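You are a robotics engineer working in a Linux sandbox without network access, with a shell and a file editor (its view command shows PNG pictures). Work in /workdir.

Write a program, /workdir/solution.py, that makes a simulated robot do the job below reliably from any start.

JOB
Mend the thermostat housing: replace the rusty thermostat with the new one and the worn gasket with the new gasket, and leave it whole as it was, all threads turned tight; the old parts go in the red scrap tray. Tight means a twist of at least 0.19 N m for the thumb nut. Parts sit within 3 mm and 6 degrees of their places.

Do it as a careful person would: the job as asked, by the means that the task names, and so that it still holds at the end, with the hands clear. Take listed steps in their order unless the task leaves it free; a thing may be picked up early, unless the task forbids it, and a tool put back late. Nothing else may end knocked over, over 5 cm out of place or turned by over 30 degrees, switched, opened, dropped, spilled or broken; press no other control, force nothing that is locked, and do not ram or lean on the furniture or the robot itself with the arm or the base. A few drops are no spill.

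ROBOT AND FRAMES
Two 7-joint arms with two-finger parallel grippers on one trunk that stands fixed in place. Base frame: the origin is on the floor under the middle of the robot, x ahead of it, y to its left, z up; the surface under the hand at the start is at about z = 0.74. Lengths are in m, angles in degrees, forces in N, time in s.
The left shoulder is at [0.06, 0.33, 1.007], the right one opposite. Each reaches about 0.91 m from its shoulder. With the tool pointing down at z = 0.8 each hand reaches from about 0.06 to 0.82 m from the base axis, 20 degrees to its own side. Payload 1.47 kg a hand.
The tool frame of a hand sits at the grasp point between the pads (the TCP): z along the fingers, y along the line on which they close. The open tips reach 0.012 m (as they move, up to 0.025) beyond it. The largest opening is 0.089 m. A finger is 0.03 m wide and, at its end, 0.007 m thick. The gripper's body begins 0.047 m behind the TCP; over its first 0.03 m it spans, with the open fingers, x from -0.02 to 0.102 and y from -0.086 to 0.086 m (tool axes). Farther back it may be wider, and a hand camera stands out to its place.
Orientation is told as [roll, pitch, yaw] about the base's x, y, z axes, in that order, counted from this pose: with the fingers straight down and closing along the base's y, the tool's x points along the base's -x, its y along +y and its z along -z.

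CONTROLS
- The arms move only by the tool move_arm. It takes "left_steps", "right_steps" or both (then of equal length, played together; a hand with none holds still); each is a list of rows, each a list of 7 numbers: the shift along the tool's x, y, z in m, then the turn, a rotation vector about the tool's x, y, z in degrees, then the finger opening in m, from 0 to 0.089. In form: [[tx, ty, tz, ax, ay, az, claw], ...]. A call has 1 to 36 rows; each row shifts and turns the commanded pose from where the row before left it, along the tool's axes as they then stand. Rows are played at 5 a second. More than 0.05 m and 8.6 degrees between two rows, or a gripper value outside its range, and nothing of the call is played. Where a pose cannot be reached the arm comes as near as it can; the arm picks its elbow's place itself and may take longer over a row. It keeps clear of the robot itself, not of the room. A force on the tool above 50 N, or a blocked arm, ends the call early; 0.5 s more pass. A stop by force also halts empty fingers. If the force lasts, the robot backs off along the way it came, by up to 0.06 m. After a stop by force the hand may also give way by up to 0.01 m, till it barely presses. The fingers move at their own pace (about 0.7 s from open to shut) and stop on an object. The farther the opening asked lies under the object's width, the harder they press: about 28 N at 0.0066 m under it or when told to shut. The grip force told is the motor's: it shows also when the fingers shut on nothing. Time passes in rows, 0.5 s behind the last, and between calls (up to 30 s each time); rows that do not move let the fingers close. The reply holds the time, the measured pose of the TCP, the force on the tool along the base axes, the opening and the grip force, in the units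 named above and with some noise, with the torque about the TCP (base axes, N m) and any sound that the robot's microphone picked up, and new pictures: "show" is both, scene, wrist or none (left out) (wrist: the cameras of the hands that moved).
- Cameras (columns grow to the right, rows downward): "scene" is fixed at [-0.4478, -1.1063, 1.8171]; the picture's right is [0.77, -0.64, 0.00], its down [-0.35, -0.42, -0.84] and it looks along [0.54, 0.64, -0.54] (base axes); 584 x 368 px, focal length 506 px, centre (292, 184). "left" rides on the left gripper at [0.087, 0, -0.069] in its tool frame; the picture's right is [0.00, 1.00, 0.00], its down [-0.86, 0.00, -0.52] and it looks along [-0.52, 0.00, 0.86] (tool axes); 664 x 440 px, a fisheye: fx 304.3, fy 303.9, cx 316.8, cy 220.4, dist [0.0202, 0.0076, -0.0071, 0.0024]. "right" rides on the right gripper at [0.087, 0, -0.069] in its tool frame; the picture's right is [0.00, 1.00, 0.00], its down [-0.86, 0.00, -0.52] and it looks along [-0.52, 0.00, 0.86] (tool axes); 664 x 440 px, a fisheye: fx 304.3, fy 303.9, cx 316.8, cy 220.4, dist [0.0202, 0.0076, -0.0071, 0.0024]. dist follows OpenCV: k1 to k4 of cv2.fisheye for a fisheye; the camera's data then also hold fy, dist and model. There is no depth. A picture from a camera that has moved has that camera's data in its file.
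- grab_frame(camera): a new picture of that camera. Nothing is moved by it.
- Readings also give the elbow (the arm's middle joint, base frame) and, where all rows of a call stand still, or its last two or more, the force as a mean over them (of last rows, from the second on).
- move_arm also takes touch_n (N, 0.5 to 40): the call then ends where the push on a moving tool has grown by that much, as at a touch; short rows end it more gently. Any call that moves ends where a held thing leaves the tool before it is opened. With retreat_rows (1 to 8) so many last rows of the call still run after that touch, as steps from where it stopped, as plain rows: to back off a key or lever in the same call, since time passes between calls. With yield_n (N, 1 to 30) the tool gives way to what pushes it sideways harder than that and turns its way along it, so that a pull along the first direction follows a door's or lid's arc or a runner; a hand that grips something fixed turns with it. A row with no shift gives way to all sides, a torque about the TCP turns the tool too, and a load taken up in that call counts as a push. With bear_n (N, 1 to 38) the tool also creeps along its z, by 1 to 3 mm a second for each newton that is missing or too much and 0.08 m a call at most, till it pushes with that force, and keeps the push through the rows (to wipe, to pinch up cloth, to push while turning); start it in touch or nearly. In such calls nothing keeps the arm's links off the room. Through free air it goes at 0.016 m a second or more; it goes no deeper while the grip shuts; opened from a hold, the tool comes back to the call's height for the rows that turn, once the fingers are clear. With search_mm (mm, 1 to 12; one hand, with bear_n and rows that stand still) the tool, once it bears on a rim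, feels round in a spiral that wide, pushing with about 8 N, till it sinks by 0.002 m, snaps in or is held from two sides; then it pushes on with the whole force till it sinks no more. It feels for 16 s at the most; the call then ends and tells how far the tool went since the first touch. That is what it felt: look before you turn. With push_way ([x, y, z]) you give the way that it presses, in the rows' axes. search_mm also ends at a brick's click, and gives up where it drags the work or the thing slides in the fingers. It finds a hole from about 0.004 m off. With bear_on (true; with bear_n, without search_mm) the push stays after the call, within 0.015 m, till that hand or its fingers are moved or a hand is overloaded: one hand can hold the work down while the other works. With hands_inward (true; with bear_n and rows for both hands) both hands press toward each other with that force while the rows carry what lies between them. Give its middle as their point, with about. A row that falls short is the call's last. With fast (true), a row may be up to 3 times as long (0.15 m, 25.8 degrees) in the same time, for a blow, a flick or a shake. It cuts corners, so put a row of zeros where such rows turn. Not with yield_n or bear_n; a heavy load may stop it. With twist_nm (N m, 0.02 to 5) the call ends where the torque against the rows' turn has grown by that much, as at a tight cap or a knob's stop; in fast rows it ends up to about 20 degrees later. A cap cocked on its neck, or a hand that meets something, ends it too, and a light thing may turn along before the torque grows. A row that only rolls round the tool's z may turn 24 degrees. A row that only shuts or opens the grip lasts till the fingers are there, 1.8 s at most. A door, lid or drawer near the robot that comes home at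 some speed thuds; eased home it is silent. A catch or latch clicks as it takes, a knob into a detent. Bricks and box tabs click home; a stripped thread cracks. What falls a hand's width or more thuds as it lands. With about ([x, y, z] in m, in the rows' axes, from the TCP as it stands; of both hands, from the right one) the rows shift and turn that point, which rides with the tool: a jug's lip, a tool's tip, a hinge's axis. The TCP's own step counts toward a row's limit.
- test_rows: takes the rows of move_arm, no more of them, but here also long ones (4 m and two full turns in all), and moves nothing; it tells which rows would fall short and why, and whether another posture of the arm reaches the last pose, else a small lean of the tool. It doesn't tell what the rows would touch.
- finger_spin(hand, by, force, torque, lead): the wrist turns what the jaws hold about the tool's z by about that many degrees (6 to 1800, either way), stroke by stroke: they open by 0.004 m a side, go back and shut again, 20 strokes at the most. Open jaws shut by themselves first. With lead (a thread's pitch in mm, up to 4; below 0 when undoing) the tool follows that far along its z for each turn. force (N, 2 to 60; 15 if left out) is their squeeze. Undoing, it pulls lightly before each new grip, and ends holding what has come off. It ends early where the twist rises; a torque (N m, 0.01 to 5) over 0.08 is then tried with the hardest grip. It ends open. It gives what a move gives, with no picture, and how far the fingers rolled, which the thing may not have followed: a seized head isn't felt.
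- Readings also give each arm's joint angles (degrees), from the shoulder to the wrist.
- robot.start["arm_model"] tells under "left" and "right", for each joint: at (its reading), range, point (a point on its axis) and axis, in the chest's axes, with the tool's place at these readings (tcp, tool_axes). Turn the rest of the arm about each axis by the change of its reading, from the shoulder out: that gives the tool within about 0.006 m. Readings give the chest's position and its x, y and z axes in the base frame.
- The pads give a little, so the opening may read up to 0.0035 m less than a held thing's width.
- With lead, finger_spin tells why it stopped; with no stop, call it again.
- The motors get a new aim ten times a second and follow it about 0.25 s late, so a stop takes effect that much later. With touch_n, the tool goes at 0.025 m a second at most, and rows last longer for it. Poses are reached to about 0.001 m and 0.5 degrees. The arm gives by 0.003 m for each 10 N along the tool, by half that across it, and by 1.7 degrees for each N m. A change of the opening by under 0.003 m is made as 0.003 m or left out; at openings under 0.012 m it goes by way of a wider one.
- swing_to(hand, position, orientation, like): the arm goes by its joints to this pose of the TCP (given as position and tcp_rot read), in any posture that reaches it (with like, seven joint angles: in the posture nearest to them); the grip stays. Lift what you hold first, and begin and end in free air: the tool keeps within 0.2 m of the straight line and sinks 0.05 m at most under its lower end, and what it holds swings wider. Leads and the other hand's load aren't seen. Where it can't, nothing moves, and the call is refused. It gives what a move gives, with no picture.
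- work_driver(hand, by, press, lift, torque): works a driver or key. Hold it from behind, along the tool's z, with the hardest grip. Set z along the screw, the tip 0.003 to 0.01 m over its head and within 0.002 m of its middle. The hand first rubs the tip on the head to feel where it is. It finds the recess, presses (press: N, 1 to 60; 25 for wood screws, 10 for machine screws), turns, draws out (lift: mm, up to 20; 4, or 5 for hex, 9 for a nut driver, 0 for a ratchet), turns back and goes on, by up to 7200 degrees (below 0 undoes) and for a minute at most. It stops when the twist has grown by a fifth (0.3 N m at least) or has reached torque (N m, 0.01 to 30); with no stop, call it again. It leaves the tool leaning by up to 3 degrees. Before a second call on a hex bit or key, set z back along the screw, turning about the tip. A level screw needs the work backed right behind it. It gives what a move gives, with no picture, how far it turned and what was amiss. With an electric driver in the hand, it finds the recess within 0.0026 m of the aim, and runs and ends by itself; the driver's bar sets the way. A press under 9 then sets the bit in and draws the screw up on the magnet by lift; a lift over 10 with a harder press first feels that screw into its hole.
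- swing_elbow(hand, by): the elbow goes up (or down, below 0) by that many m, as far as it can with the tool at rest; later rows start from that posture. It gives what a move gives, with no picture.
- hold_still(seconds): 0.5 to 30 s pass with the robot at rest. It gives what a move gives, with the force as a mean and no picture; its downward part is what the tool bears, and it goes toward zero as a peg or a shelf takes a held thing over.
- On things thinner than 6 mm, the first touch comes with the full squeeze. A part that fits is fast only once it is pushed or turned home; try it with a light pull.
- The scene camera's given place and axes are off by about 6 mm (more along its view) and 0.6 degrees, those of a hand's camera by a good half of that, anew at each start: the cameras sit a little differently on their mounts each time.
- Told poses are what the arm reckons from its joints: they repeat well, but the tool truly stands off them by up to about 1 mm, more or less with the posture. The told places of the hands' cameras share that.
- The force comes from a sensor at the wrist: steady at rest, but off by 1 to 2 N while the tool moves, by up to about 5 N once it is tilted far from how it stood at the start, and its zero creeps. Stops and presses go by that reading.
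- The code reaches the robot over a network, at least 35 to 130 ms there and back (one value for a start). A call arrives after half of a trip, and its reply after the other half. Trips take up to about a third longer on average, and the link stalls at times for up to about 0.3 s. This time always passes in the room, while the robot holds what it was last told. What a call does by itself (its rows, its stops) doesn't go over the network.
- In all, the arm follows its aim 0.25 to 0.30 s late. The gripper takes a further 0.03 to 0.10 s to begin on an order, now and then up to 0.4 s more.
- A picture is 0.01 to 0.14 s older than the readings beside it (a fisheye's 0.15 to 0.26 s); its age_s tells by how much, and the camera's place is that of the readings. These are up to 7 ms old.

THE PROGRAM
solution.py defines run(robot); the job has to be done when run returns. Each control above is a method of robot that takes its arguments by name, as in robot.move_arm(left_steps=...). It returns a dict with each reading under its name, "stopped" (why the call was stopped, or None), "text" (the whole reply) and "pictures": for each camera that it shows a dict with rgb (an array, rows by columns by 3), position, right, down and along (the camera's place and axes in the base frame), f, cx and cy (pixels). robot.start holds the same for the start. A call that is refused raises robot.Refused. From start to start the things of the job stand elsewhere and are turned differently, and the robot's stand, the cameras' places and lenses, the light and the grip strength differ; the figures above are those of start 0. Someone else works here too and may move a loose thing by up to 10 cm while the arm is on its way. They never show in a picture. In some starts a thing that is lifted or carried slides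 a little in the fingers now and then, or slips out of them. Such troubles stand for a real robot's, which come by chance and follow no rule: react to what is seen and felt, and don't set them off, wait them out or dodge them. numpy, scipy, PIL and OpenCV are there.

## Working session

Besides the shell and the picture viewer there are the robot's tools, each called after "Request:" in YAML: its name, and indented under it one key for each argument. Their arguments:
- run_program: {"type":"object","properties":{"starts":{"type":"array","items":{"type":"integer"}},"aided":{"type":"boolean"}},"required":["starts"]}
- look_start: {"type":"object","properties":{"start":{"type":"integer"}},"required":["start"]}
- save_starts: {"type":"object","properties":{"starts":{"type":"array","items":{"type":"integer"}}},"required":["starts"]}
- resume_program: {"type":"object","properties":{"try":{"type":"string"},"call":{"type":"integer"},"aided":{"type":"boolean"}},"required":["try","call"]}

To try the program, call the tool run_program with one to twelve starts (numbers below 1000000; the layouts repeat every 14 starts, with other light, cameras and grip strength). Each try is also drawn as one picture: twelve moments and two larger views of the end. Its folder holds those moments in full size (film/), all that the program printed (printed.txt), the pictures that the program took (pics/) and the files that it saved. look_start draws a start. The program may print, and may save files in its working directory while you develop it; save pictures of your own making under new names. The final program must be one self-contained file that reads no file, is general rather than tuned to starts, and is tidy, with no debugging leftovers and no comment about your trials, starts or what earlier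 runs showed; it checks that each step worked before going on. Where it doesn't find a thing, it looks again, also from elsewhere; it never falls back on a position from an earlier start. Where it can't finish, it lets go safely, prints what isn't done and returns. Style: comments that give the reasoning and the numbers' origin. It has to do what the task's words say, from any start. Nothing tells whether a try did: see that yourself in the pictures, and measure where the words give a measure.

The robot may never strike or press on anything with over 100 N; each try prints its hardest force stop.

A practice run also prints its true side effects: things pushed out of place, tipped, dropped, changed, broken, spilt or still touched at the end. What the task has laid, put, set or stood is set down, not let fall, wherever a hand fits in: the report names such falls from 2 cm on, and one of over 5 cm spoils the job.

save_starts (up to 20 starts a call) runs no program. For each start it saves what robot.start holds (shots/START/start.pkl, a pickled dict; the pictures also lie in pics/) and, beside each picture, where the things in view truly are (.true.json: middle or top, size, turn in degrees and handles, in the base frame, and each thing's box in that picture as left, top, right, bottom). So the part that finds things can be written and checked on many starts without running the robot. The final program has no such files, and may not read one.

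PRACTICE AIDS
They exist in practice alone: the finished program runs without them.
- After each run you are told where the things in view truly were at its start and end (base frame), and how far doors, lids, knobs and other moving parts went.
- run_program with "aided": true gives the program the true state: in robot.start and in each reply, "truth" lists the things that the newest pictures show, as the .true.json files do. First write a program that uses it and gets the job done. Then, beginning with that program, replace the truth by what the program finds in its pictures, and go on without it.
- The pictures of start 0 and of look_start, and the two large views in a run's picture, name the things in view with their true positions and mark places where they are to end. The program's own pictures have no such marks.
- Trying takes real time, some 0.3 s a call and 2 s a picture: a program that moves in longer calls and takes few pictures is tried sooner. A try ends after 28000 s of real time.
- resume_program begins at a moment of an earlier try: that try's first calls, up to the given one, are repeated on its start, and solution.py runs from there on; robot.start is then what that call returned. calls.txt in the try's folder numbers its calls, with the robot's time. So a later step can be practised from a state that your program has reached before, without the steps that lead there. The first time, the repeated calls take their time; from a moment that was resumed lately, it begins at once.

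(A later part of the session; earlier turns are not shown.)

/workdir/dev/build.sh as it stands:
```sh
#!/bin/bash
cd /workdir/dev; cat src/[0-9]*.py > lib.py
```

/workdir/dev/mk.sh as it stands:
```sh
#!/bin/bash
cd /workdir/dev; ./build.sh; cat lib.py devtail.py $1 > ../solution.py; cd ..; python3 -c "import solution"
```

```bash
cd /workdir/dev; cat src/40_bench* src/45_moves*
```

```text
# ---------------------------------------------------------------------------
# What is known of the bench
# ---------------------------------------------------------------------------

CELL = 0.01
CLUTTER = 0.033  # the other things that lie about are no higher than this
ASKEW = spread_of(5, 5, 12, 12)


class Bench:
    """Where the things of the job are, and where the bench top is bare."""

    def __init__(self):
        self.housing = Thing("housing", HOUSING, "black", 180, 8, spread_of(8, 0, 0, 5), 0.4)
        self.leaflet = Thing("leaflet", LEAFLET, "grey", 360, 8, spread_of(20, 0, 0, 5), 0.5)
        # It faces the robot from the back of the bench; the floor in front is as grey as it is.
        self.leaflet.rests, self.leaflet.beyond = [spun(yaw) for yaw in range(-60, 61, 8)], 0.5
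        self.tray = Thing("scrap tray", TRAY, "red", 180, 8, spread_of(8, 0, 0, 5), 0.6, TRAY_WALLS)
        self.nuts, self.outlet = [Nut(1), Nut(-1)], Outlet()
        self.old_gasket, self.new_gasket = Gasket("worn gasket", "rust"), Gasket("new gasket", "blue")
        self.old_thermostat = Thermostat("rusty thermostat", "rust", "rust")
        self.new_thermostat = Thermostat("new thermostat", "grey", "brass")
        self.parts = [*self.nuts, self.outlet, self.old_gasket, self.new_gasket, self.old_thermostat, self.new_thermostat]
        self.things = [self.housing, self.leaflet, self.tray, *self.parts]
        # A map of all that the arms reach: 1 is bare, 0 is taken, 0.5 has not been seen.
        xs, ys = np.meshgrid(np.arange(0.15, 1.05, CELL), np.arange(-0.9, 0.9, CELL), indexing="ij")
        self.cells = np.stack([xs, ys, np.full_like(xs, BENCH)], -1)
        self.bare = np.full(xs.shape, 0.5)
        self.wall = 0.0  # a wall rises at the bench's left end: the y up to which the top has been seen

    def others(self, *but):
        return [(thing.body, thing.frame) for thing in self.things if thing.frame is not None and thing not in but]

    def cell_of(self, points):
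        index = np.round((points - self.cells[0, 0])[..., :2] / CELL).astype(np.int32)
        return np.clip(index, 0, np.array(self.bare.shape, np.int32) - 1)

    def note(self, view):
        """Enter a picture in the map. Far off, low things hide too much behind them."""
        pixels = view.project(self.cells)
        sight = view.camera()[:3, 3] - self.cells
        seen = (sample(view.clear, pixels) > 0.99) & (unit(sight)[..., 2] > 0.5)
        seen[seen] = ~hidden(self.cells[seen], view, self.others())
        self.bare[seen] = sample(view.colours["bench"], pixels)[seen]
        self.wall = self.cells[0, (self.bare > 0.7).sum(0) >= 5, 1].max(initial=self.wall)

    def clutter_under(self, points):
        """Of the points that are low enough to meet clutter, the share that is not over bare bench."""
        low = points[points[:, 2] < BENCH + CLUTTER]
        return 1 - self.bare[tuple(self.cell_of(low).T)].mean() if len(low) else 0

    def room_for(self, part):
        """For each cell, the gap that the part would have all round if it stood there."""
        free = (self.bare > 0.7).astype(np.uint8)
        for shape, frame in self.others(part):
            cv2.fillConvexPoly(free, cv2.convexHull(self.cell_of(carry_points(frame, shape.points))[:, ::-1].copy()), 0)
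        radius = np.linalg.norm(part.shape.points[:, :2], axis=1).max()
        return (cv2.distanceTransform(free, cv2.DIST_L2, 5) - 1) * CELL - radius

    def spots(self, part, near):
        """Bare places for a part, the nearest first.

        A gap of 5 cm for the fingers is worth a detour, and so is keeping away from
        the front edge, over which a part that slips might roll."""
        room = self.room_for(part)
        cost = (np.linalg.norm((self.cells - near)[..., :2], axis=-1) + 4 * np.maximum(0.05 - room, 0)
                + 2 * np.maximum(self.housing.middle()[0] - 0.18 - self.cells[..., 0], 0))
        cost[room < 0.012] = np.inf
        while np.isfinite(cost.min()):
            spot = self.cells[np.unravel_index(cost.argmin(), cost.shape)]
            cost[np.linalg.norm(self.cells - spot, axis=-1) < 0.03] = np.inf
            yield spot

    def doubt(self, part, frame):
        """What comes off a fit's score where a part could not well lie.

        It cannot be where its twin is (the other nut, say), nor sunk in the bench or the
        housing. Afloat it may still rest on some clutter, so that counts for little."""
        twins = [twin for twin in self.parts if type(twin) is type(part) and twin is not part and twin.frame is not None]
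        if any(np.linalg.norm(carry_points(frame, part.shape.middle) - twin.middle()) < 0.01 for twin in twins):
            return 1
        housing = [] if self.housing.frame is None else [(HOUSING, self.housing.frame)]
        if housing and apart(frame, self.seat_of(part))[0] < 0.03:
            return 0  # the shapes do not tell a bore from solid metal
        sunk, afloat = (min(part.underside(frame) - BENCH, clearance(part.shape, frame, things))
                        for things in (housing, self.others(part)))
        return 0.4 * ramp(-sunk, 3 * MM, 10 * MM) + 0.08 * ramp(afloat, 3 * MM, 7 * MM)

    def best_fit(self, thing, frames, views, spread, about=None):
        """The best of the fits from frames. A part that is held is fitted `about` the pads."""
        fits = [refine(thing.shape, frame, views, spread, self.others(thing), about) for frame in frames]
        if thing in self.parts and about is None:
            fits = [Fit(frame, score - self.doubt(thing, frame)) for frame, score in fits]
        return max(fits, key=lambda fit: fit.score, default=Fit(thing.frame, 0))

    def guesses(self, thing, rests, view, middle, reach):
        xs, ys = (max(middle[0] - reach, thing.beyond), middle[0] + reach), (middle[1] - reach, middle[1] + reach)
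        return scan(thing.shape, thing.colour, rests, view, xs, ys, self.others(thing))

    def fit_upright(self, thing, views, middle, reach):
        frames = [settle(thing.shape, frame, [view], thing.spread, self.others(thing)) for view in views
                  for frame in self.guesses(thing, thing.rests, view, middle, reach)]
        return self.best_fit(thing, frames, views, thing.spread)

    def fit_askew(self, part, frames, views):
        for spread in (ASKEW, ASKEW / 2):
            frames = [settle(part.shape, frame, views, spread, self.others(part)) for frame in frames]
        return self.best_fit(part, frames, views, ASKEW / 2)

    def fit_lost(self, part, views, middle, reach):
        """A lost part may stand, or lie any way round; one lost over the housing may be on top of it.

        With more freedom any fit gets a little better, so a fallen pose has to be clearly so."""
        fits = [self.fit_upright(part, views, middle, reach)]
        frames = [frame for view in views for rests in (part.rests, part.fallen_rests())
                  for frame in self.guesses(part, rests, view, middle, reach)]
        seat = self.seat_of(part)
        if np.linalg.norm(middle[:2] - seat[:2, 3]) < 0.06:
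            fits.append(self.best_fit(part, [seat], views, spread_of(0.5, 0.3, 0, 10)))
            frames += [shifted(seat, Z * height * MM) for height in (5, 10, 15, 20)]
        plain, askew = max(fits, key=lambda fit: fit.score), self.fit_askew(part, frames, views)
        return askew if askew.score > plain.score + 0.05 else plain

    def search(self, thing, views, middle=(0.6, 0), reach=0.7):
        """Look for a thing all over the pictures; True if it was found."""
        fit = self.fit_upright(thing, views, middle, reach)
        if fit.score >= thing.bar:
            thing.frame = fit.frame
        return fit.score >= thing.bar

    def track(self, thing, view, spread=None, about=None):
        """Find a thing again at or near its known pose; True if it is there.

        Most likely it is just where it should be. That reading is given up only for
        a clearly better one. It needs less proof than a search, the least inside the
        housing, where little of a part stands out against the bench."""
        spread = thing.spread if spread is None else spread
        near = self.best_fit(thing, [thing.frame], [view], spread * (0.4, 0.4, 0.4, 0.1, 0.1, 0.4), about)
        rough = settle(thing.shape, thing.frame, [view], spread, self.others(thing), about)
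        far = self.best_fit(thing, [thing.frame, rough], [view], spread, about)
        fit = near if near.score > far.score - 0.04 else far
        bar = thing.bar * (0.6 if fit is near and thing in self.parts and self.seated(thing) else 0.8)
        if fit.score >= bar:
            thing.frame = fit.frame
        return fit.score >= bar

    def confirm(self, thing, view, spread=None):
        """Check a loose thing in a fresh picture. Someone may have moved it by up to 10 cm."""
        if not (self.track(thing, view, spread) or self.search(thing, [view], thing.middle(), 0.14)):
            thing.lose()
            raise Mishap(f"the {thing.name} is not where it was")

    def assemble(self, frame):
        """Note the housing as it is at first, with the old parts in it."""
        self.housing.frame = frame
        for part in (*self.nuts, self.outlet, self.old_gasket, self.old_thermostat):
            part.frame = self.seat_of(part)

    def seat_of(self, part):
        return self.housing.frame @ part.seat

    def seated(self, part):
        """In its place, to a little less than the job's 3 mm and 6 degrees."""
        if part.frame is None:
            return False
        middle = pose(part.shape.middle)
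        misses = [apart(part.frame @ middle, seat @ middle) for seat in part.alike(self.seat_of(part))]
        return any(shift < 2 * MM and (angle < 4 or isinstance(part, Nut)) for shift, angle in misses)

    def laid_aside(self, part):
        return not fallen(part.frame) and part.underside(part.frame) < BENCH + 0.02

    def on_stud(self, part):
        miss = (part.frame - self.seat_of(part))[:3, 3]
        return isinstance(part, Nut) and np.linalg.norm(miss[:2]) < 4 * MM and abs(miss[2]) < 12 * MM

    def in_tray(self, part):
        points = carry_points(inverse(self.tray.frame) @ part.frame, part.shape.points)
        return np.all(np.abs(points[:, :2]) < (0.112, 0.077)) and points[:, 2].min() < 0.012


# ---------------------------------------------------------------------------
# Getting about: which hand, which grip, which way
# ---------------------------------------------------------------------------

OVERHEAD = 1.08  # at this height of the TCP the hand clears the leaflet, the tallest thing

Way = namedtuple("Way", "hand grip source goal")


def rise(part, frame):
    """How far a part goes straight up from a pose: off the housing, till it is 2 cm over the 86 mm studs."""
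    height = part.underside(frame) - BENCH
    return HOVER if height < 0.02 else max(0.106 - height, 0.02)


class Mover:
    """Moves one hand at a time, while the other waits at its side."""

    def __init__(self, robot):
        self.robot, self.bench = robot, Bench()
        readings = dict(robot.start)
        self.hands = [Hand(robot, name, readings) for name in ("left", "right")]
        self.hand = self.hands[0]
        self.failed = []  # poses of the tool at which the present part could not be taken

    def gap_at(self, tool, opening, floor, part=None, held=None):
        """The least gap of the gripper, and of a part that it holds, to the known things, the wall and a level floor."""
        bodies = [(gripper(opening), tool)] + ([] if held is None else [(part.shape, tool @ held)])
        points = np.vstack([carry_points(frame, shape.points) for shape, frame in bodies])
        return min(points[:, 2].min() - floor, self.bench.wall - points[:, 1].max(),
                   *(clearance(shape, frame, self.bench.others(part)) for shape, frame in bodies))

    def strain(self, hand, tools, before):
        """How awkward a short path is for an arm that comes from the joint angles `before`.

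        It is inf if the path is out of reach or needs the wrist rewound on the way."""
        postures = [hand.arm.posture(tool) for tool in tools]
        if any(joints is None for joints in postures) or np.ptp(postures, axis=0).max() > 40:
            return np.inf
        joints = np.array(postures)
        return (max(np.abs(joints[:, 6]).max() - 145, 0) / 15 + max(60 - joints[:, 3].min(), 0) / 10
                + np.abs(joints[0] - before).max() / 200)

    def effort(self, hand, grip, part, frame, before):
        """The cost of taking or leaving a part at a pose; inf if that cannot be done."""
        if (frame @ grip.rolled)[2, 2] > -0.15:  # the hand has to come from above
            return np.inf
        tool = grip.poses(part, frame)[0]
        if any(np.all(np.less(apart(tool, other), (4 * MM, 8))) for other in self.failed):
            return np.inf
        body = carry_points(tool, BODY.wire)
        if body[:, 2].min() < BENCH + 8 * MM or self.bench.clutter_under(body) > 0.1:
            return np.inf
        # A pinch comes from any side, so the part itself may be in its way.
        porch, things = backed(tool, grip.porch), [(part.shape, frame)] + self.bench.others(part)
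        if grip.porch and any(clearance(gripper(grip.opening), spot, things) < MM
                              for spot in (tool, porch, lifted(porch, HOVER / 2))):
            return np.inf
        cost = self.strain(hand, [tool, grip.hover(tool), shifted(porch, Z * rise(part, frame))], before)
        if cost == np.inf or self.gap_at(tool, grip.opening, BENCH, part) < MM:
            return np.inf
        tips = carry_points(tool, np.vstack(finger_boxes(grip.opening)[::4]))
        return cost + 3 * self.bench.clutter_under(tips) + 5 * abs(tool[2, 1])  # best with the pads level

    def easiest(self, hand, grip, part, frames, source=None):
        before = hand.read("joint angles") if source is None else hand.arm.posture(grip.poses(part, source)[0])
        costs = [self.effort(hand, grip, part, frame, before) for frame in frames]
        return frames[np.argmin(costs)] if min(costs, default=np.inf) < np.inf else None

    def plan(self, part, frame, grips, places):
        """A hand and one of grips that take a part from frame to the first of places that they can.

        Each place is a list of poses that serve equally well."""
        hands = sorted(self.hands, key=lambda hand: hand is not self.hand)
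        starts = ((hand, grip, self.easiest(hand, grip, part, part.alike(frame))) for grip in grips for hand in hands)
        starts = list(islice((start for start in starts if start[2] is not None), 80))
        for goals in places if starts else []:
            for hand, grip, source in starts:
                goal = self.easiest(hand, grip, part, goals, source)
                if goal is not None:
                    return Way(hand, grip, source, goal)
        return None

    def raised(self, tool, height):
        """A pose at that height over tool, drawn in toward the shoulder as far as the reach asks."""
        inward = unit((self.hand.arm.shoulder - tool[:3, 3]) * (1, 1, 0))
        poses = [shifted(tool, Z * max(height - tool[2, 3], 0) + inward * by) for by in np.arange(0, 0.2, 0.02)]
        return next((above for above in poses if self.hand.arm.posture(above) is not None), tool)

    def headroom(self, tool):
        """The gap that the hand, with what it holds, would have to everything at this pose."""
        hand = self.hand
        if hand.part:
            return self.gap_at(tool, hand.grip.opening, BENCH + CLUTTER, hand.part, hand.held)
        return self.gap_at(tool, hand.opening, BENCH + CLUTTER)

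    def passable(self, postures):
        """Whether swings through these postures keep 1 cm from all things, or nearly as much as the two ends do."""
        def gap(joints):
            return self.headroom(self.hand.arm.chain(joints)[0])

        least = max(min(0.012, gap(postures[0]), gap(postures[-1])) - 2 * MM, 2 * MM)
        return all(gap(a + (b - a) * share) > least for a, b in zip(postures, postures[1:])
                   for share in np.linspace(0, 1, int(np.abs(b - a).max() / 2.5) + 3)[1:])

    def get_clear(self):
        """Rise straight up until the hand is free to swing."""
        hand = self.hand
        lift = next((by for by in np.arange(0, 0.12, 0.005) if self.headroom(shifted(hand.aim, Z * by)) > 8 * MM), 0)
        if lift and hand.feel(Z * lift, 5 * MM, 15):
            raise Mishap("the hand is caught on something")

    def travel(self, goal):
        """Swing to a pose by the lowest clear route: what slips then has not far to fall."""
        hand = self.hand
        self.get_clear()
        routes = [[goal]]
        for height in np.arange(min(hand.aim[2, 3], goal[2, 3]) + 0.03, OVERHEAD + 0.06, 0.03):
            first, last = self.raised(hand.aim, height), self.raised(goal, height)
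            routes += [[last, goal], [first, goal], [first, last, goal]]
        for route in routes:
            postures = [hand.arm.posture(tool, spare=0) for tool in route]
            if all(joints is not None for joints in postures) and self.passable([hand.read("joint angles")] + postures):
                for tool, joints in zip(route, postures):
                    hand.swing(tool, joints)
                return
        raise Mishap("there is no clear way for the hand")

    def park(self):
        side = self.hand.arm.side
        self.travel(tool_down((0.30, 0.46 * side, OVERHEAD), 90 * side))

    def use(self, hand):
        if hand is not self.hand:
            self.park()
            self.hand = hand

    def look(self):
        view = self.hand.look()
        self.bench.note(view)
        return view

    def viewpoint(self, hand, point, distance, sides):
        """A pose with the fingers pointing at a point, leaning outward no more than the reach asks.

        sides are the yaws to choose from; at 0 the camera is toward the shoulder."""
        out = unit((point - hand.arm.shoulder) * (1, 1, 0))
        heading = np.degrees(np.arctan2(out[1], out[0]))
        for lean in (0, 12, 24, 36, 48):
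            for side in sides:
                axes = turn(np.cross(out, Z) * lean) @ turn(Z * (heading + side)) @ DOWN
                tool = backed(pose(point, axes), distance)
                if hand.arm.posture(tool) is not None and self.gap_at(tool, WIDE, BENCH + CLUTTER) > 0.015:
                    return tool
        return None

    def look_round(self, point, distance):
        """Pictures of a point from two opposite sides, from farther off if there is no room."""
        self.hand.set_opening(WIDE)
        views = []
        for side in (1, -1):
            tools = (self.viewpoint(self.hand, point, distance + more, side * np.array([90, 60, 120, 30]))
                     for more in (0, 0.05, 0.1))
            tool = next((tool for tool in tools if tool is not None), None)
            if tool is not None:
                self.travel(tool)
                views.append(self.look())
        return views
```

```bash
cd /workdir/dev; cat src/50_job* src/90_run*
```

```text
# ---------------------------------------------------------------------------
# Handling parts
# ---------------------------------------------------------------------------

PITCH = 1.25 * MM  # of the M8 studs
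# Where a part that missed is tried next, in mm from where it was seen to belong.
OFFSETS = [(0, 0), (0, 0), *ring(1.1, corners=4)]


class Mechanic(Mover):
    def study_housing(self):
        """Fix the housing's pose and this hand's camera together, from two opposite sides."""
        hand, bench = self.hand, self.bench
        views = self.look_round(bench.housing.frame[:3, 3] + Z * 0.06, 0.16)
        covers, spread = bench.others(bench.housing), spread_of(4, 0.5, 0.1, 1)
        rough = settle(HOUSING, bench.housing.frame, views, spread, covers)
        fit = refine(HOUSING, rough, views, spread, covers,
                     finger_views=[View(view.picture, view.mount, view.tool, None) for view in views])
        if fit.score < 0.8 * bench.housing.bar:
            raise Mishap("the housing does not look as it should from near by")
        self.place_housing(fit.frame)
        hand.housing = fit.frame
        return views

    def place_housing(self, frame):
        """A better pose for the housing carries the parts in it along."""
        bench = self.bench
        for part in bench.parts:
            if bench.seated(part):
                part.frame = frame @ inverse(bench.housing.frame) @ part.frame
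        bench.housing.frame = frame

    def take_over(self, hand):
        self.use(hand)
        if hand.housing is None:
            self.study_housing()
        self.place_housing(hand.housing)

    def find(self, thing):
        """Look for a thing where it was last, then from ever farther off; what is found gets a closer look."""
        bench = self.bench
        grid = [np.array([x, y, BENCH]) for x in (0.42, 0.66) for y in (-0.5, -0.25, 0, 0.25, 0.5)]
        first = grid[2] if thing.last is None else np.array([*thing.last[:2], BENCH])
        for point in [first] + sorted(grid, key=lambda point: np.linalg.norm(point - first)):
            self.use(min(self.hands, key=lambda hand: np.linalg.norm(point - hand.arm.shoulder) - 0.1 * (hand is self.hand)))
            if thing in bench.parts:
                fit = bench.fit_lost(thing, self.look_round(point, 0.22), point, 0.22)
                if fit.score > 0.7 * thing.bar:
                    middle = carry_points(fit.frame, thing.shape.middle)
                    fit = bench.fit_lost(thing, self.look_round(middle, 0.08 + thing.shape.radius), middle, 0.04)
            else:
                fit = bench.fit_upright(thing, self.look_round(point, OVERHEAD - BENCH), point, 0.4)
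            if fit.score >= 0.85 * thing.bar:
                thing.frame = fit.frame
                return
        raise Trouble(f"the {thing.name} is nowhere to be seen")

    def take_hold(self, part, way):
        """Shut the fingers on a part; gives its pose in the hand."""
        self.take_over(way.hand)
        hand, bench, grip = self.hand, self.bench, way.grip
        part.frame = way.source
        hand.set_opening(grip.opening)
        tool = grip.poses(part, way.source)[0]
        try:
            self.travel(grip.hover(tool))
        except Mishap:
            self.failed.append(tool)
            raise
        # Nobody moves what sits in the housing, and little of it may be seen; the fingers will tell.
        (bench.track if bench.seated(part) else bench.confirm)(part, self.look())
        shift, angle = apart(part.frame, way.source)
        if shift > 0.015 or angle > 15:
            raise Mishap("it has been moved")
        tool, held = grip.poses(part, part.frame)
        hand.home_in(grip.hover(tool))
        hand.grip, down = grip, (tool - lifted(tool, 1))[:3, 3]
        touched = (hand.feel(down * (HOVER - 0.01), 5 * MM, 5) or hand.feel(down * 0.01, 2 * MM, 3)
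                   or hand.slide(grip.porch))
        if touched and apart(hand.tool(), tool)[0] > 3 * MM:
            fault = "something is in the way of the fingers"
        else:
            hand.set_opening(max(grip.width - 0.01, SHUT))  # this far under its width, a part gets a firm squeeze
            if hand.gripping():
                return held
            fault = "the fingers missed it"
        self.failed.append(tool)
        part.lose()
        raise Mishap(fault)

    def pick(self, part, way):
        held, hand = self.take_hold(part, way), way.hand
        if self.bench.on_stud(part):
            self.unscrew(part)
        hand.part, hand.held = part, held
        part.frame = hand.tool() @ hand.held
        hand.slide(-way.grip.porch)
        if hand.feel(Z * rise(part, part.frame), 4 * MM, 15):
            raise Mishap("it is caught on something")

    def see_hold(self, view):
        """See how the part sits in the fingers now, if that can be made out.

        It can slide and swing in the plane of the pads."""
        hand = self.hand
        pads = hand.tool() @ pose(Z * 0.017)
        spread = np.array([2 * MM, 0.5 * MM, 2 * MM, 1, 4, 0 if isinstance(hand.part, Nut) else 1]) + 1e-9
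        seen = self.bench.track(hand.part, view, spread, pads) or self.bench.track(hand.part, view, 4 * spread, pads)
        hand.held = inverse(hand.tool()) @ hand.part.frame
        return seen

    def check_hold(self, view):
        if not self.see_hold(view):
            raise Mishap("it sits badly in the fingers")

    def tool_for(self, frame, height):
        return shifted(frame, Z * height) @ inverse(self.hand.held)

    def let_go(self):
        hand = self.hand
        grip, hand.part, hand.grip = hand.grip, None, None
        hand.set_opening(grip.opening)
        hand.slide(-grip.porch)
        hand.feel((lifted(hand.aim, HOVER) - hand.aim)[:3, 3], 5 * MM, 8)

    def set_down(self, part, goal, base=None):
        """Stand the held part at goal, on the bench or in a base that may have been moved meanwhile."""
        hand, bench = self.hand, self.bench
        for _ in range(3):
            self.travel(self.tool_for(goal, HOVER))
            view = self.look()
            seen = self.see_hold(view)
            if not base:
                break
            before = base.frame
            bench.confirm(base, view)
            base.frame = min(base.alike(base.frame), key=lambda frame: apart(frame, before)[1])
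            goal = base.frame @ inverse(before) @ goal
            if apart(base.frame, before)[0] < 0.01:
                break
        hand.go(self.tool_for(goal, HOVER))
        if not hand.feel(-Z * (HOVER - 0.008), 5 * MM, 5):
            hand.feel(-Z * 0.014, 1.5 * MM, 2.5)
        if seen and part.frame[2, 3] - goal[2, 3] > 0.01:
            hand.feel(Z * 0.04, 5 * MM, 15)
            bench.bare[tuple(bench.cell_of(goal[:3, 3]))] = 0
            raise Mishap("something lies where it was to go")
        self.let_go()
        part.frame = pose((*part.frame[:2, 3], goal[2, 3]), goal[:3, :3])
        if fallen(goal):
            part.lose()  # it may roll or tip over
        else:
            bench.confirm(part, self.look())

    def line_up(self, part, goal, offset):
        """Hold the part just over its way in, judging part and housing by the same picture."""
        hand, bench = self.hand, self.bench
        seat = inverse(bench.housing.frame) @ goal
        view = self.look()
        self.check_hold(view)
        housing = bench.best_fit(bench.housing, [hand.housing], [view], spread_of(0.3, 0.1, 0, 0.1)).frame
        goal = shifted(housing @ seat, np.array([*offset, 0]) * MM)
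        hand.home_in(self.tool_for(goal, part.mouth + 4 * MM))
        return goal

    def approach(self, part, goal):
        """Bring the held part over the studs, then straight down to just over its way in.

        It gives the seat as this arm reckons it, turned like goal."""
        goal = min(part.alike(self.bench.seat_of(part)), key=lambda seat: apart(seat, goal)[1])
        self.travel(self.tool_for(goal, rise(part, goal)))
        self.check_hold(self.look())
        self.hand.go(self.tool_for(goal, rise(part, goal)))
        self.hand.feel((self.tool_for(goal, part.mouth + 5 * MM) - self.hand.aim)[:3, 3], 4 * MM, 4)
        return goal

    def insert(self, part, goal):
        hand = self.hand
        goal = self.approach(part, goal)
        for tries, offset in enumerate(OFFSETS):
            self.line_up(part, goal, offset)
            hand.feel(-Z * (part.mouth + 8 * MM), 1.2 * MM, 3)
            # A part that hangs askew touches early though it is in. After two misses
            # it is let go even so, and the picture tells.
            if part.frame[2, 3] - goal[2, 3] < (1.8 if tries < 2 else 4) * MM:
                self.let_go()
                part.frame = goal
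                self.bench.confirm(part, self.look(), spread_of(2, 0.3, 0, 2))
                return
            hand.go(shifted(hand.aim, Z * (goal[2, 3] + part.mouth + 5 * MM - part.frame[2, 3])))
        raise Mishap("it does not go in")

    # -- the thumb nuts --

    def over_stud(self, nut):
        """The pose for turning a nut, with the gripper's body high enough to pass over the spout.

        Upright, the finger links would all but brush the spout's end, so the hand leans 2 degrees away."""
        head = carry_points(self.bench.seat_of(nut), Z * 27 * MM)
        to_spout = unit((carry_points(self.bench.housing.frame, X * 0.035) - head) * (1, 1, 0))
        axes = self.hand.aim[:3, :3]
        return backed(pose(head, turn(swing_between(axes[:, 2], 0.035 * to_spout - Z)) @ axes), 22 * MM)

    def regrip(self, nut, way, opening):
        """Open, wind the wrist back for a whole stroke and take the nut again."""
        hand = self.hand
        hand.set_opening(hand.grip.opening)
        lift = 5 * MM
        hand.play(hand.rows_to(backed(self.over_stud(nut), lift)) + roll_rows(-way * hand.roll_room(-way))
                  + [(0, 0, lift, 0, 0, 0)])
        hand.set_opening(opening)
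        if not hand.gripping():
            nut.lose()
            raise Mishap("it is not on its stud")

    def holds_on(self):
        """Pull at the nut: a thread stops the hand, a free nut comes along."""
        return self.hand.feel(Z * 10 * MM, MM, 7)

    def unscrew(self, nut):
        hand = self.hand
        # The thread is some 7 turns long, and a stroke nearly one.
        for strokes in range(14):
            self.regrip(nut, -1, hand.grip.width - 0.01 if strokes else SHUT)
            hand.play(roll_rows(-hand.roll_room(-1), PITCH))
            if not self.holds_on():
                return
        raise Trouble(f"the {nut.name} does not come off")

    def screw_on(self, nut, goal):
        hand = self.hand
        # It arrives with the wrist wound back, so that the first stroke is a long one.
        goal = min(nut.alike(goal), key=lambda frame: abs(hand.arm.roll_room(
            hand.arm.posture(self.tool_for(frame, rise(nut, frame))), -1) - 15))
        goal = self.approach(nut, goal)
        for offset in OFFSETS:
            aim = self.line_up(nut, goal, offset)
            hand.feel(-Z * 10 * MM, MM, 3)
            tool = shifted(hand.aim, -Z * 1.5 * MM)
            # The turn is about the stud, even if the nut sits a little askew in the fingers.
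            step = inverse(tool) @ nudged(tool, np.array([0, 0, -PITCH * 8 / 360, 0, 0, -8]), pose(aim[:3, 3]))
            hand.play(hand.rows_to(tool) + [(*step[:3, 3], *turn_vector(step[:3, :3]))] * 29 + [(0, 0, -1.5 * MM, 0, 0, 0)])
            if self.holds_on():
                hand.part = None
                return self.run_down(nut)
            hand.play(roll_rows(-232))
            hand.go(self.tool_for(goal, nut.mouth + 5 * MM))
        raise Mishap("its thread does not catch")

    def run_down(self, nut):
        """Spin a nut down with a light grip. Where it stops, a hard grip shows if that is its seat."""
        hand = self.hand
        for strokes in range(1, 15):
            self.regrip(nut, 1, hand.grip.width - 3 * MM)
            if hand.play(roll_rows(hand.roll_room(1), PITCH), twist_nm=0.16) and self.tighten(nut):
                # The 8 mm of thread take 6 to 7 strokes.
                if strokes < 5:
                    raise Mishap("it binds before it is down")
                nut.frame = self.bench.seat_of(nut)
                return self.let_go()
        raise Mishap("it does not come down")

    def tighten(self, nut):
        """Turn a nut on slowly with the hardest grip; True once the twist is over the job's 0.19 N m.

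        It aims at 0.3 N m. Weak pads slip over the knurl before that; a second turn,
        from a fresh grip, then has to prove 0.21 N m."""
        for twist in (0.3, 0.21):
            self.regrip(nut, 1, SHUT)
            if self.hand.play([(0, 0, 0, 0, 0, 4)] * 16, twist_nm=twist):
                return True
        return False


# ---------------------------------------------------------------------------
# The job
# ---------------------------------------------------------------------------

class Job(Mechanic):
    def persist(self, name, attempt):
        """Make attempts until one tells that all is done."""
        self.failed = []
        for _ in range(14):
            try:
                if attempt():
                    return
            except Mishap as mishap:
                print(f"{name}: {mishap}; trying again")
                self.free_hand()
        raise Trouble(f"all tries with the {name} failed")

    def free_hand(self):
        """After a mishap: set down what is held, or else draw the open fingers back."""
        hand = self.hand
        for _ in range(3):
            part = hand.part
            if part:
                goals = (self.easiest(hand, hand.grip, part, frames)
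                         for frames in self.bench_places(part, part.attitude(), part.middle()))
                goal = next((goal for goal in goals if goal is not None), None)
                with suppress(Mishap):
                    if goal is not None:
                        self.set_down(part, goal)
        if hand.part:
            # With no good place in reach, it goes down on whatever is under it.
            with suppress(Mishap):
                hand.feel(Z * (BENCH - hand.part.underside(hand.part.frame)), 4 * MM, 4)
                hand.part.lose()
        if hand.grip:
            self.let_go()

    def survey(self):
        """Find the things of the job, the big ones first, as they hide or mimic the small ones."""
        bench, views = self.bench, []
        for hand in self.hands:
            align_camera(hand.view(None))
            views.append(hand.view(WIDE))
        for thing in (bench.leaflet, bench.housing):
            bench.search(thing, views)
        if bench.housing.frame is not None:
            bench.assemble(bench.housing.frame)
        for thing in (bench.tray, bench.new_gasket, bench.new_thermostat):
            bench.search(thing, views)
        for view in views:
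            bench.note(view)
        self.hand = self.hands[1]
        self.persist("housing", self.inspect_housing)

    def inspect_housing(self):
        bench = self.bench
        self.use(self.hands[0])
        for thing in (bench.leaflet, bench.housing):
            if thing.frame is None:
                self.find(thing)
        bench.assemble(bench.housing.frame)
        try:
            views = self.study_housing()
        except Mishap:
            bench.housing.lose()
            raise
        # The housing is the same both ways round; the outlet has to go back with its spout as it is.
        seats = [frame @ bench.outlet.seat for frame in bench.housing.alike(bench.housing.frame)]
        seat = bench.best_fit(bench.outlet, seats, views, spread_of(1, 0, 0, 0.5)).frame
        self.hand.housing = min(bench.housing.alike(bench.housing.frame), key=lambda frame: apart(frame, seat)[1])
        bench.assemble(self.hand.housing)
        return True

    def bench_places(self, part, attitude=np.eye(4), near=None, most=60):
        """Bare places, by default in front of the housing, where both hands reach best; each nut on its side."""
        if near is None:
            housing = self.bench.housing.middle()
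            near = housing - X * 0.14 + 2.3 * (self.bench.seat_of(part)[:3, 3] - housing)
        return ([spun(yaw, spot) @ attitude for yaw in range(0, 360, 15)]
                for spot in islice(self.bench.spots(part, near), most))

    def bring(self, part, places, put, done, square=False):
        """Take a part to one of places() and put it there, until done(part).

        Where no hand can do it in one go, the part is set down on the way and taken anew.
        If the usual grips do not get at it, it is first pinched out of its corner."""
        def direct(frame):
            return self.plan(part, frame, part.grips_at(frame, square), places())

        def attempt():
            for thing in (part, self.bench.tray):
                if thing.frame is None:
                    self.find(thing)
            if done(part):
                return True
            if square and fallen(part.frame):
                return self.stand_up(part)
            way = direct(part.frame)
            stop = (way or self.plan(part, part.frame, part.grips_at(part.frame, False), (
                        [frame for frame in frames if direct(frame)] for frames in self.bench_places(part, part.attitude())))
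                    or self.plan(part, part.frame, part.pinches(), self.bench_places(part, part.attitude(), most=12)))
            if not stop:
                part.lose()
                raise Mishap("it seems to be out of reach")
            self.pick(part, stop)
            return put(part, way.goal) if way else self.set_down(part, stop.goal)

        self.persist(part.name, attempt)

    def stand_up(self, part):
        """The hand can turn a fallen part by some 90 degrees at a time."""
        def places():
            return (frames for tilt in part.stages if tilt < tilt_of(part.frame) - 20
                    for frames in self.bench_places(part, part.resting(tilt, part.hinge_side(part.frame)), most=5))

        self.bring(part, places, self.set_down, lambda part: not fallen(part.frame))

    def lay_aside(self, part):
        self.bring(part, partial(self.bench_places, part), self.set_down, self.bench.laid_aside, square=True)

    def scrap(self, part):
        bench = self.bench

        def places():
            # The gasket goes to one end of the tray, which leaves the other to the thermostat.
            xs, ys, stride = ((-28, 28), (-7, 0, 7), 90) if isinstance(part, Gasket) else ((-70, 70), (-30, 0, 30), 30)
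            frames = [bench.tray.frame @ spun(yaw, np.array([x, y, 4]) * MM) @ part.attitude()
                      for x in xs for y in ys for yaw in range(0, 360, stride)]
            return [[frame for frame in frames if clearance(part.shape, frame, bench.others(part)) > 5 * MM]]

        self.bring(part, places, partial(self.set_down, base=bench.tray), bench.in_tray)

    def install(self, part):
        bench = self.bench
        self.bring(part, lambda: [part.alike(bench.seat_of(part))],
                   self.screw_on if isinstance(part, Nut) else self.insert, bench.seated, square=True)

    def check_nut(self, nut):
        """Try a nut again: the gasket settles under the second one."""
        def attempt():
            self.install(nut)
            way = self.plan(nut, nut.frame, nut.grips_at(nut.frame, True), [nut.alike(nut.frame)])
            if not way:
                raise Trouble(f"the {nut.name} is out of reach")
            self.take_hold(nut, way)
            tight = self.tighten(nut)
            self.let_go()
            return tight

        self.persist(nut.name, attempt)

    def steps(self):
        bench = self.bench
        return ([("find the things of the job", self.survey)]
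                + [(words.format(part.name), partial(action, part)) for words, action, parts in (
                    ("take off the {}", self.lay_aside, (*bench.nuts, bench.outlet)),
                    ("scrap the {}", self.scrap, (bench.old_gasket, bench.old_thermostat)),
                    ("fit the {}", self.install, (bench.new_thermostat, bench.new_gasket, bench.outlet, *bench.nuts)),
                    ("make sure that the {} is tight", self.check_nut, bench.nuts)) for part in parts])

    def mend(self):
        steps = self.steps()
        try:
            while steps:
                steps[0][1]()
                steps.pop(0)
            print("The housing is mended.")
        except Trouble as trouble:
            print(f"Stopped, because {trouble}. Not done: {'; '.join(words for words, _ in steps)}.")
        with suppress(Trouble):
            self.free_hand()
            self.park()


def run(robot):
    Job(robot).mend()
```

```bash
cd /workdir/dev; cat devtail.py e4.py lg.sh ed.py; cat fake.py; ls ../runs | tail -30
```

```text
# ===== development only =====
import pickle,time,traceback
np.set_printoptions(suppress=True,precision=2,linewidth=220)
_LOG=[None]
def log(*a):
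    if _LOG[0] is None: _LOG[0]=open('log.txt','w',buffering=1)
    print(*a,file=_LOG[0])
class Spy:
    def __init__(s,robot):
        s.r=robot; s.start=robot.start; s.Refused=robot.Refused; s.rd=dict(robot.start); s.n=0; s.T={}; s.truth=robot.start.get('truth') or []; s.job=None
    def __getattr__(s,name):
        f=getattr(s.r,name)
        def g(**kw):
            try: rep=f(**kw)
            except s.Refused as e: log('REFUSED',name,e); raise
            s.n+=1; s.rd.update(rep)
            if rep.get('truth') is not None: s.truth=rep['truth']
            h=kw.get('hand') or ('left' if 'left_steps' in kw else 'right' if 'right_steps' in kw else s.job.hand.name)
            rows=np.array(kw.get(h+'_steps',np.zeros((0,7))))
            o=' '.join(f'{k}={v}' for k,v in kw.items() if not k.endswith('steps') and k not in('hand','position','orientation','like'))
            d='%dr d%s a%s' %(len(rows),(rows[:,:3].sum(0)*1e3).round(1),rows[:,3:6].sum(0).round(1)) if len(rows) else name
            log('  %3d %6.1f %s %s %s -> %s rot%s w%.1f F%s%s T%.2f J7 %.0f %s'%(s.n,rep['t'],h[0],d,o,(np.array(rep[h+'_position'])*1e3).round(1),np.array(rep[h+'_tcp_rot']),rep[h+'_width']*1e3,np.array(rep[h+'_force']),
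                ' m%.1f'%rep[h+'_mean force'][2] if h+'_mean force' in rep else '',rep[h+'_torque'][2],rep[h+'_joint angles'][6],('STOP '+rep['stopped'][:90]) if rep['stopped'] else ''))
            for l in rep['text'].split('\n'):
                if any(w in l.lower() for w in('sound','heard','thud','click','crack','short','could not')): log('      TEXT',l[:200])
            for c,pic in (rep.get('pictures') or {}).items():
                if c!='scene' and kw.get('show'):
                    hd=s.job.hand
                    pickle.dump({'pic':pic,'truth':rep.get('truth'),'rd':{k:v for k,v in s.rd.items() if k not in('pictures','arm_model','truth')},'mount':(hd.mount.place,hd.mount.change),
                                 'frames':{t.name:t.frame for t in s.job.bench.things},'held':(hd.part.name,hd.held) if hd.part else None},open(f'{s.n:03d}{c[0]}.pkl','wb'))
            return rep
        return g
def describe(thing,frame):
    if frame is None: return 'None'
    c=carry_points(frame,thing.shape.middle); N={'housing':'worn gasket','leaflet':'thermostat leaflet','scrap tray':'red scrap tray'}.get(thing.name,'thumb nut' if 'nut' in thing.name else thing.name)
    ts=[t for t in SPY.truth if t['name']==N and 'centre' in t]; t=min(ts,key=lambda t:np.linalg.norm(c-t['centre']),default=None)
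    return '%s yaw %.1f tilt %.1f'%((c*1e3).round(1),np.degrees(np.arctan2(frame[1,0],frame[0,0])),angle_between(frame[:3,2],Z))+(' | truth-est %s yaw %.0f tilt %.0f'%(((t['centre']-c)*1e3).round(1),t['yaw']+90,t['tilt']) if t else '')
def trace(cls,name,after=None):
    f=getattr(cls,name)
    def g(self,*a,**k):
        if not after: log(name.upper(),*[x.name for x in a if isinstance(x,Thing)],*[(x.hand.name,next((i for i,g in enumerate(a[0].grips) if g is x.grip),'pinch %.0f'%(x.grip.width*1e3) if x.grip.porch else 'waist'),'tool tilt %.0f'%angle_between((x.source@x.grip.rolled)[:3,2],-Z),'goal',(x.goal[:3,3]*1e3).round(),'tilt %.0f'%tilt_of(x.goal)) for x in a if isinstance(x,Way)])
        try: r=f(self,*a,**k)
        except Trouble as e:
            if not hasattr(e,'told'): e.told=1; log('!!!',type(e).__name__,name,e)
            raise
        if after: after(self,r,*a,**k)
        return r
    setattr(cls,name,g)
trace(Bench,'best_fit',lambda s,r,thing,*a,**k:log('      fit %s s%.2f'%(thing.name,r.score),describe(thing,r.frame)))
trace(Mechanic,'study_housing',lambda s,r:log('      study',s.hand.name,s.hand.mount.change*[1e3,1e3,1e3,1,1,1],describe(s.bench.housing,s.hand.housing)))
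trace(Mechanic,'see_hold',lambda s,r,v:log('      held',(s.hand.held[:3,3]*1e3).round(1),turn_vector(s.hand.held[:3,:3]@s.hand.grip.flat[:3,:3]).round(1),'nominal',(inverse(s.hand.grip.flat)[:3,3]*1e3).round(1)))
for _n in('pick','set_down','insert','screw_on','unscrew','run_down','tighten','find','check_nut','free_hand','line_up','park','stand_up'): trace(Job,_n)
_Job=Job
def Job(robot):
    job=_Job(robot); robot.job=job; return job
_run=run
def run(robot):
    global SPY
    SPY=Spy(robot); t0=time.time()
    try: _run(SPY)
    except Exception: print(traceback.format_exc()[-1500:]); log(traceback.format_exc())
    log('END real %.0f cpu %.0f'%(time.time()-t0,time.process_time()))

# fault injection for practice: let the held part go at a random moment of the carry
TIMER=[None]; COUNT=[0]; RNG=[None]
_pick=Job.__globals__['_Job'].pick
def pick(s,part,way):
    if RNG[0] is None: RNG[0]=np.random.default_rng(int(abs(s.hands[0].arm.home[0,3])*1e7)+SALT)
    r=RNG[0]; high=part.underside(part.frame)>BENCH+0.02; TIMER[0]=None
    if COUNT[0]<MOST and r.uniform()<(P_HIGH if high else P_LOW): TIMER[0]=r.uniform(1.0,4.0) if high else r.uniform(1.5,5.5)
    return _pick(s,part,way)
_Job.pick=pick
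_call=Hand.call
def call(h,control,**o):
    if h.part and TIMER[0] is not None:
        key=h.name+'_steps'
        if control=='swing_to':
            goal=pose(o['position'],Rotation.from_euler('xyz',o['orientation'],degrees=True).as_matrix()@DOWN)
            rows=[[float(x) for x in (*r,h.opening)] for r in h.rows_to(goal)][:36]
        else: rows=[list(r) for r in o[key]]
        k=int(max(TIMER[0],0)/0.2); TIMER[0]-=0.2*len(rows)+0.3
        if o.get('show'): TIMER[0]=None
        elif k<len(rows):
            TIMER[0]=None; COUNT[0]+=1; rows=rows[:k+2]
            for r in rows[k:]: r[6]=min(h.grip.width+0.008,WIDE)
            log('INJECT',h.part.name); print('(injected)',h.part.name)
            h.robot.move_arm(**{key:rows+[[0,0,0,0,0,0,rows[-1][6]]]*2})
            return _call(h,'move_arm',**{key:[[0,0,0,0,0,0,h.opening]]})
    return _call(h,control,**o)
Hand.call=call
SALT,MOST,P_HIGH,P_LOW=1,5,0.45,0.25
#!/bin/bash
# summary of a log: only headings, fits and stops
grep -E "^[A-Z!]|fit |held|study|TEXT|STOP" /workdir/runs/$1/log.txt | sed -E 's/ rot\[[^]]*\]//; s/ a\[[^]]*\]//; s/STOP stopped in row ([0-9]+) \((left|right) hand\)?/STOP r\1/; s/ +/ /g; s/\[ /[/g; s/truth-est/T/' | cut -c1-${2:-150}
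def sub(f,a,b):
    s=open('/workdir/dev/src/'+f).read(); assert s.count(a)==1,(f,a,s.count(a)); open('/workdir/dev/src/'+f,'w').write(s.replace(a,b))
from dv import *
import lib,traceback
class Fake:
    Refused=ValueError
    def __init__(s,i): s.start=pickle.load(open(f'/workdir/shots/{i}/start.pkl','rb'))
LOG=[]
def setread(h,tool,q=None):
    if q is None:
        q=h.arm.posture(tool,0)
        if q is None: LOG.append('   !! no posture %s'%tool[:3,3].round(3)); q=h.read('joint angles')
    h.readings[h.name+'_position']=tool[:3,3].copy(); h.readings[h.name+'_tcp_rot']=Rotation.from_matrix(tool[:3,:3]@DOWN).as_euler('xyz',degrees=True); h.readings[h.name+'_joint angles']=q
    h.readings[h.name+'_mean force']=np.zeros(3); h.readings[h.name+'_torque']=np.array([0,0,.3]); h.readings[h.name+'_width']=h.opening
def call(h,control,**o):
    if control=='swing_to':
        setread(h,pose(o['position'],rot(o['orientation'])),np.array(o['like'])); LOG.append('   swing %s %s J7 %.0f J4 %.0f'%(h.name,np.round(o['position'],3),o['like'][6],o['like'][3]))
    else: setread(h,h.aim)
    if h.part: h.part.frame=h.tool()@h.held
    if o.get('twist_nm')==0.16: h.n=getattr(h,'n',0)+1; return h.n%7==0
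    return 'twist_nm' in o
def patch():
    Hand.call=call; Hand.gripping=lambda h:True; Hand.look=lambda h:None
    Mover.look=lambda s:None; Bench.track=lambda *a,**k:True
    Bench.best_fit=lambda s,t,f,*a,**k:Fit(f[0],1)
    def study(s):
        for side in(1,-1):
            t=s.viewpoint(s.hand,s.bench.housing.frame[:3,3]+Z*.06,.16,side*np.array([90,60,120,30]))
            if t is None: LOG.append('   !! no viewpoint')
            else: s.hand.opening=WIDE; s.travel(t)
        s.hand.housing=s.bench.housing.frame
    Mechanic.study_housing=study
    def holds(s): return s.hand.part is not None
    Mechanic.holds_on=holds
def surveyed(i):
    f=f'/tmp/sv{i}.pkl'; job=Job(Fake(i))
    try: fr,job.bench.bare=pickle.load(open(f,'rb'))
    except FileNotFoundError:
        job.use=lambda h:None; job.study_housing=lambda:[job.hands[0].view(WIDE)]; job.survey(); del job.use,job.study_housing; job.bench.assemble(min(job.bench.housing.alike(job.bench.housing.frame),key=lambda f:apart(f,np.eye(4))[1])); fr=[t.frame for t in job.bench.things]; pickle.dump((fr,job.bench.bare),open(f,'wb'))
    for t,x in zip(job.bench.things,fr): t.frame=x
    b=job.bench; b.wall=b.cells[0,(b.bare>0.7).sum(0)>=5,1].max()
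    return job
if __name__=='__main__':
    jobs={int(i):surveyed(int(i)) for i in sys.argv[2:]}; patch()
    op=Mechanic.pick
    def pick(s,part,way):
        LOG.append(' %s: %s grip %d from %s to %s'%(part.name,way.hand.name,next((i for i,g in enumerate(part.grips) if g is way.grip),-1),way.source[:3,3].round(3),way.goal[:3,3].round(3))); return op(s,part,way)
    Mechanic.pick=pick
    for i,job in jobs.items():
        LOG.clear(); t0=time.time()
        def sv(): job.hand=job.hands[1]; job.take_over(job.hands[0])
        job.survey=sv
        try:
            for w,a in job.steps(): a()
            job.park(); r='ok'
        except Exception as e: r=repr(e) if isinstance(e,Trouble) else traceback.format_exc()
        print('start',i,r,'%.1fs'%(time.time()-t0),'swings',sum('swing' in l for l in LOG))
        for l in LOG:
            if sys.argv[1]=='2' or '!!' in l or (sys.argv[1]=='1' and 'swing' not in l): print(l)
026_start229
026_start230
026_start231
026_start232
026_start234
027_start0
027_start1
027_start10
027_start11
027_start2
027_start3
027_start4
027_start5
027_start6
027_start7
027_start8
027_start9
028_start0
029_start1
029_start10
029_start11
029_start12
029_start2
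029_start3
029_start4
029_start5
029_start6
029_start7
029_start8
029_start9
```

```bash
cd /workdir/dev; ./build.sh; time (python3 fake.py 0 0 1 2 3 4 5 6 & python3 fake.py 0 7 8 9 10 11 12 13; wait); df -h /workdir | tail -1; du -sh /workdir/runs
```

```text
start 0 ok 8.8s swings 43
start 1 ok 8.8s swings 41
start 2 ok 9.1s swings 43
start 3 ok 8.8s swings 43
start 4 ok 8.1s swings 42
start 5 ok 8.6s swings 41
start 6 ok 9.1s swings 50
start 7 ok 9.9s swings 46
start 8 ok 9.1s swings 43
start 9 ok 8.7s swings 40
start 10 ok 10.0s swings 47
start 11 ok 9.1s swings 39
start 12 ok 9.4s swings 49
start 13 ok 8.4s swings 41
/dev/vda        252G  6.3G   75G   8% /
4.8G	/workdir/runs
real	1m6.347s
user	2m8.417s
sys	0m0.143s
```

```bash
cd /workdir/dev; sed -i 's/^SALT,MOST,P_HIGH,P_LOW=.*/SALT,MOST,P_HIGH,P_LOW=2,4,0.45,0.25/' e4.py; ./mk.sh e4.py
```

```text
(no output)
```

Request:
run_program:
  starts: [1]
  aided: true

```text
start 1: the program ran to its end; ended at 1075 s after 519 calls; force stops 0; side effects: none; picture: runs/030_start1/film.png
truly, at the start (base frame, m): new thermostat middle [0.668, -0.269, 0.763], turned -130.0 degrees; new gasket middle [0.605, -0.451, 0.758], turned 163.0 degrees; water outlet middle [0.6, -0.03, 0.855], turned -90.0 degrees; thumb nut middle [0.595, 0.024, 0.834], turned -90.0 degrees; thumb nut middle [0.595, -0.084, 0.834], turned -90.0 degrees; worn gasket middle [0.595, -0.03, 0.81], turned -90.0 degrees; red scrap tray top [0.586, 0.217, 0.744], turned -69.0 degrees; red scrap tray middle [0.586, 0.217, 0.752], turned -69.0 degrees
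truly, at the end (base frame, m): new gasket middle [0.595, -0.03, 0.81], turned 90.0 degrees; water outlet middle [0.6, -0.03, 0.855], turned -90.0 degrees; thumb nut middle [0.595, 0.024, 0.834], turned 78.0 degrees; thumb nut middle [0.595, -0.084, 0.834], turned -122.0 degrees; rusty thermostat middle [0.591, 0.293, 0.767], turned -69.0 degrees; worn gasket middle [0.597, 0.191, 0.75], turned -70.0 degrees; red scrap tray top [0.586, 0.217, 0.744], turned -69.0 degrees; belt pulley middle [0.467, -0.43, 0.749], turned -92.0 degrees
(injected) right thumb nut
right thumb nut: it slipped out of the fingers; trying again
(injected) water outlet
water outlet: it slipped out of the fingers; trying again
(injected) water outlet
water outlet: it slipped out of the fingers; trying again
(injected) water outlet
water outlet: it slipped out of the fingers; trying again
The housing is mended.
```

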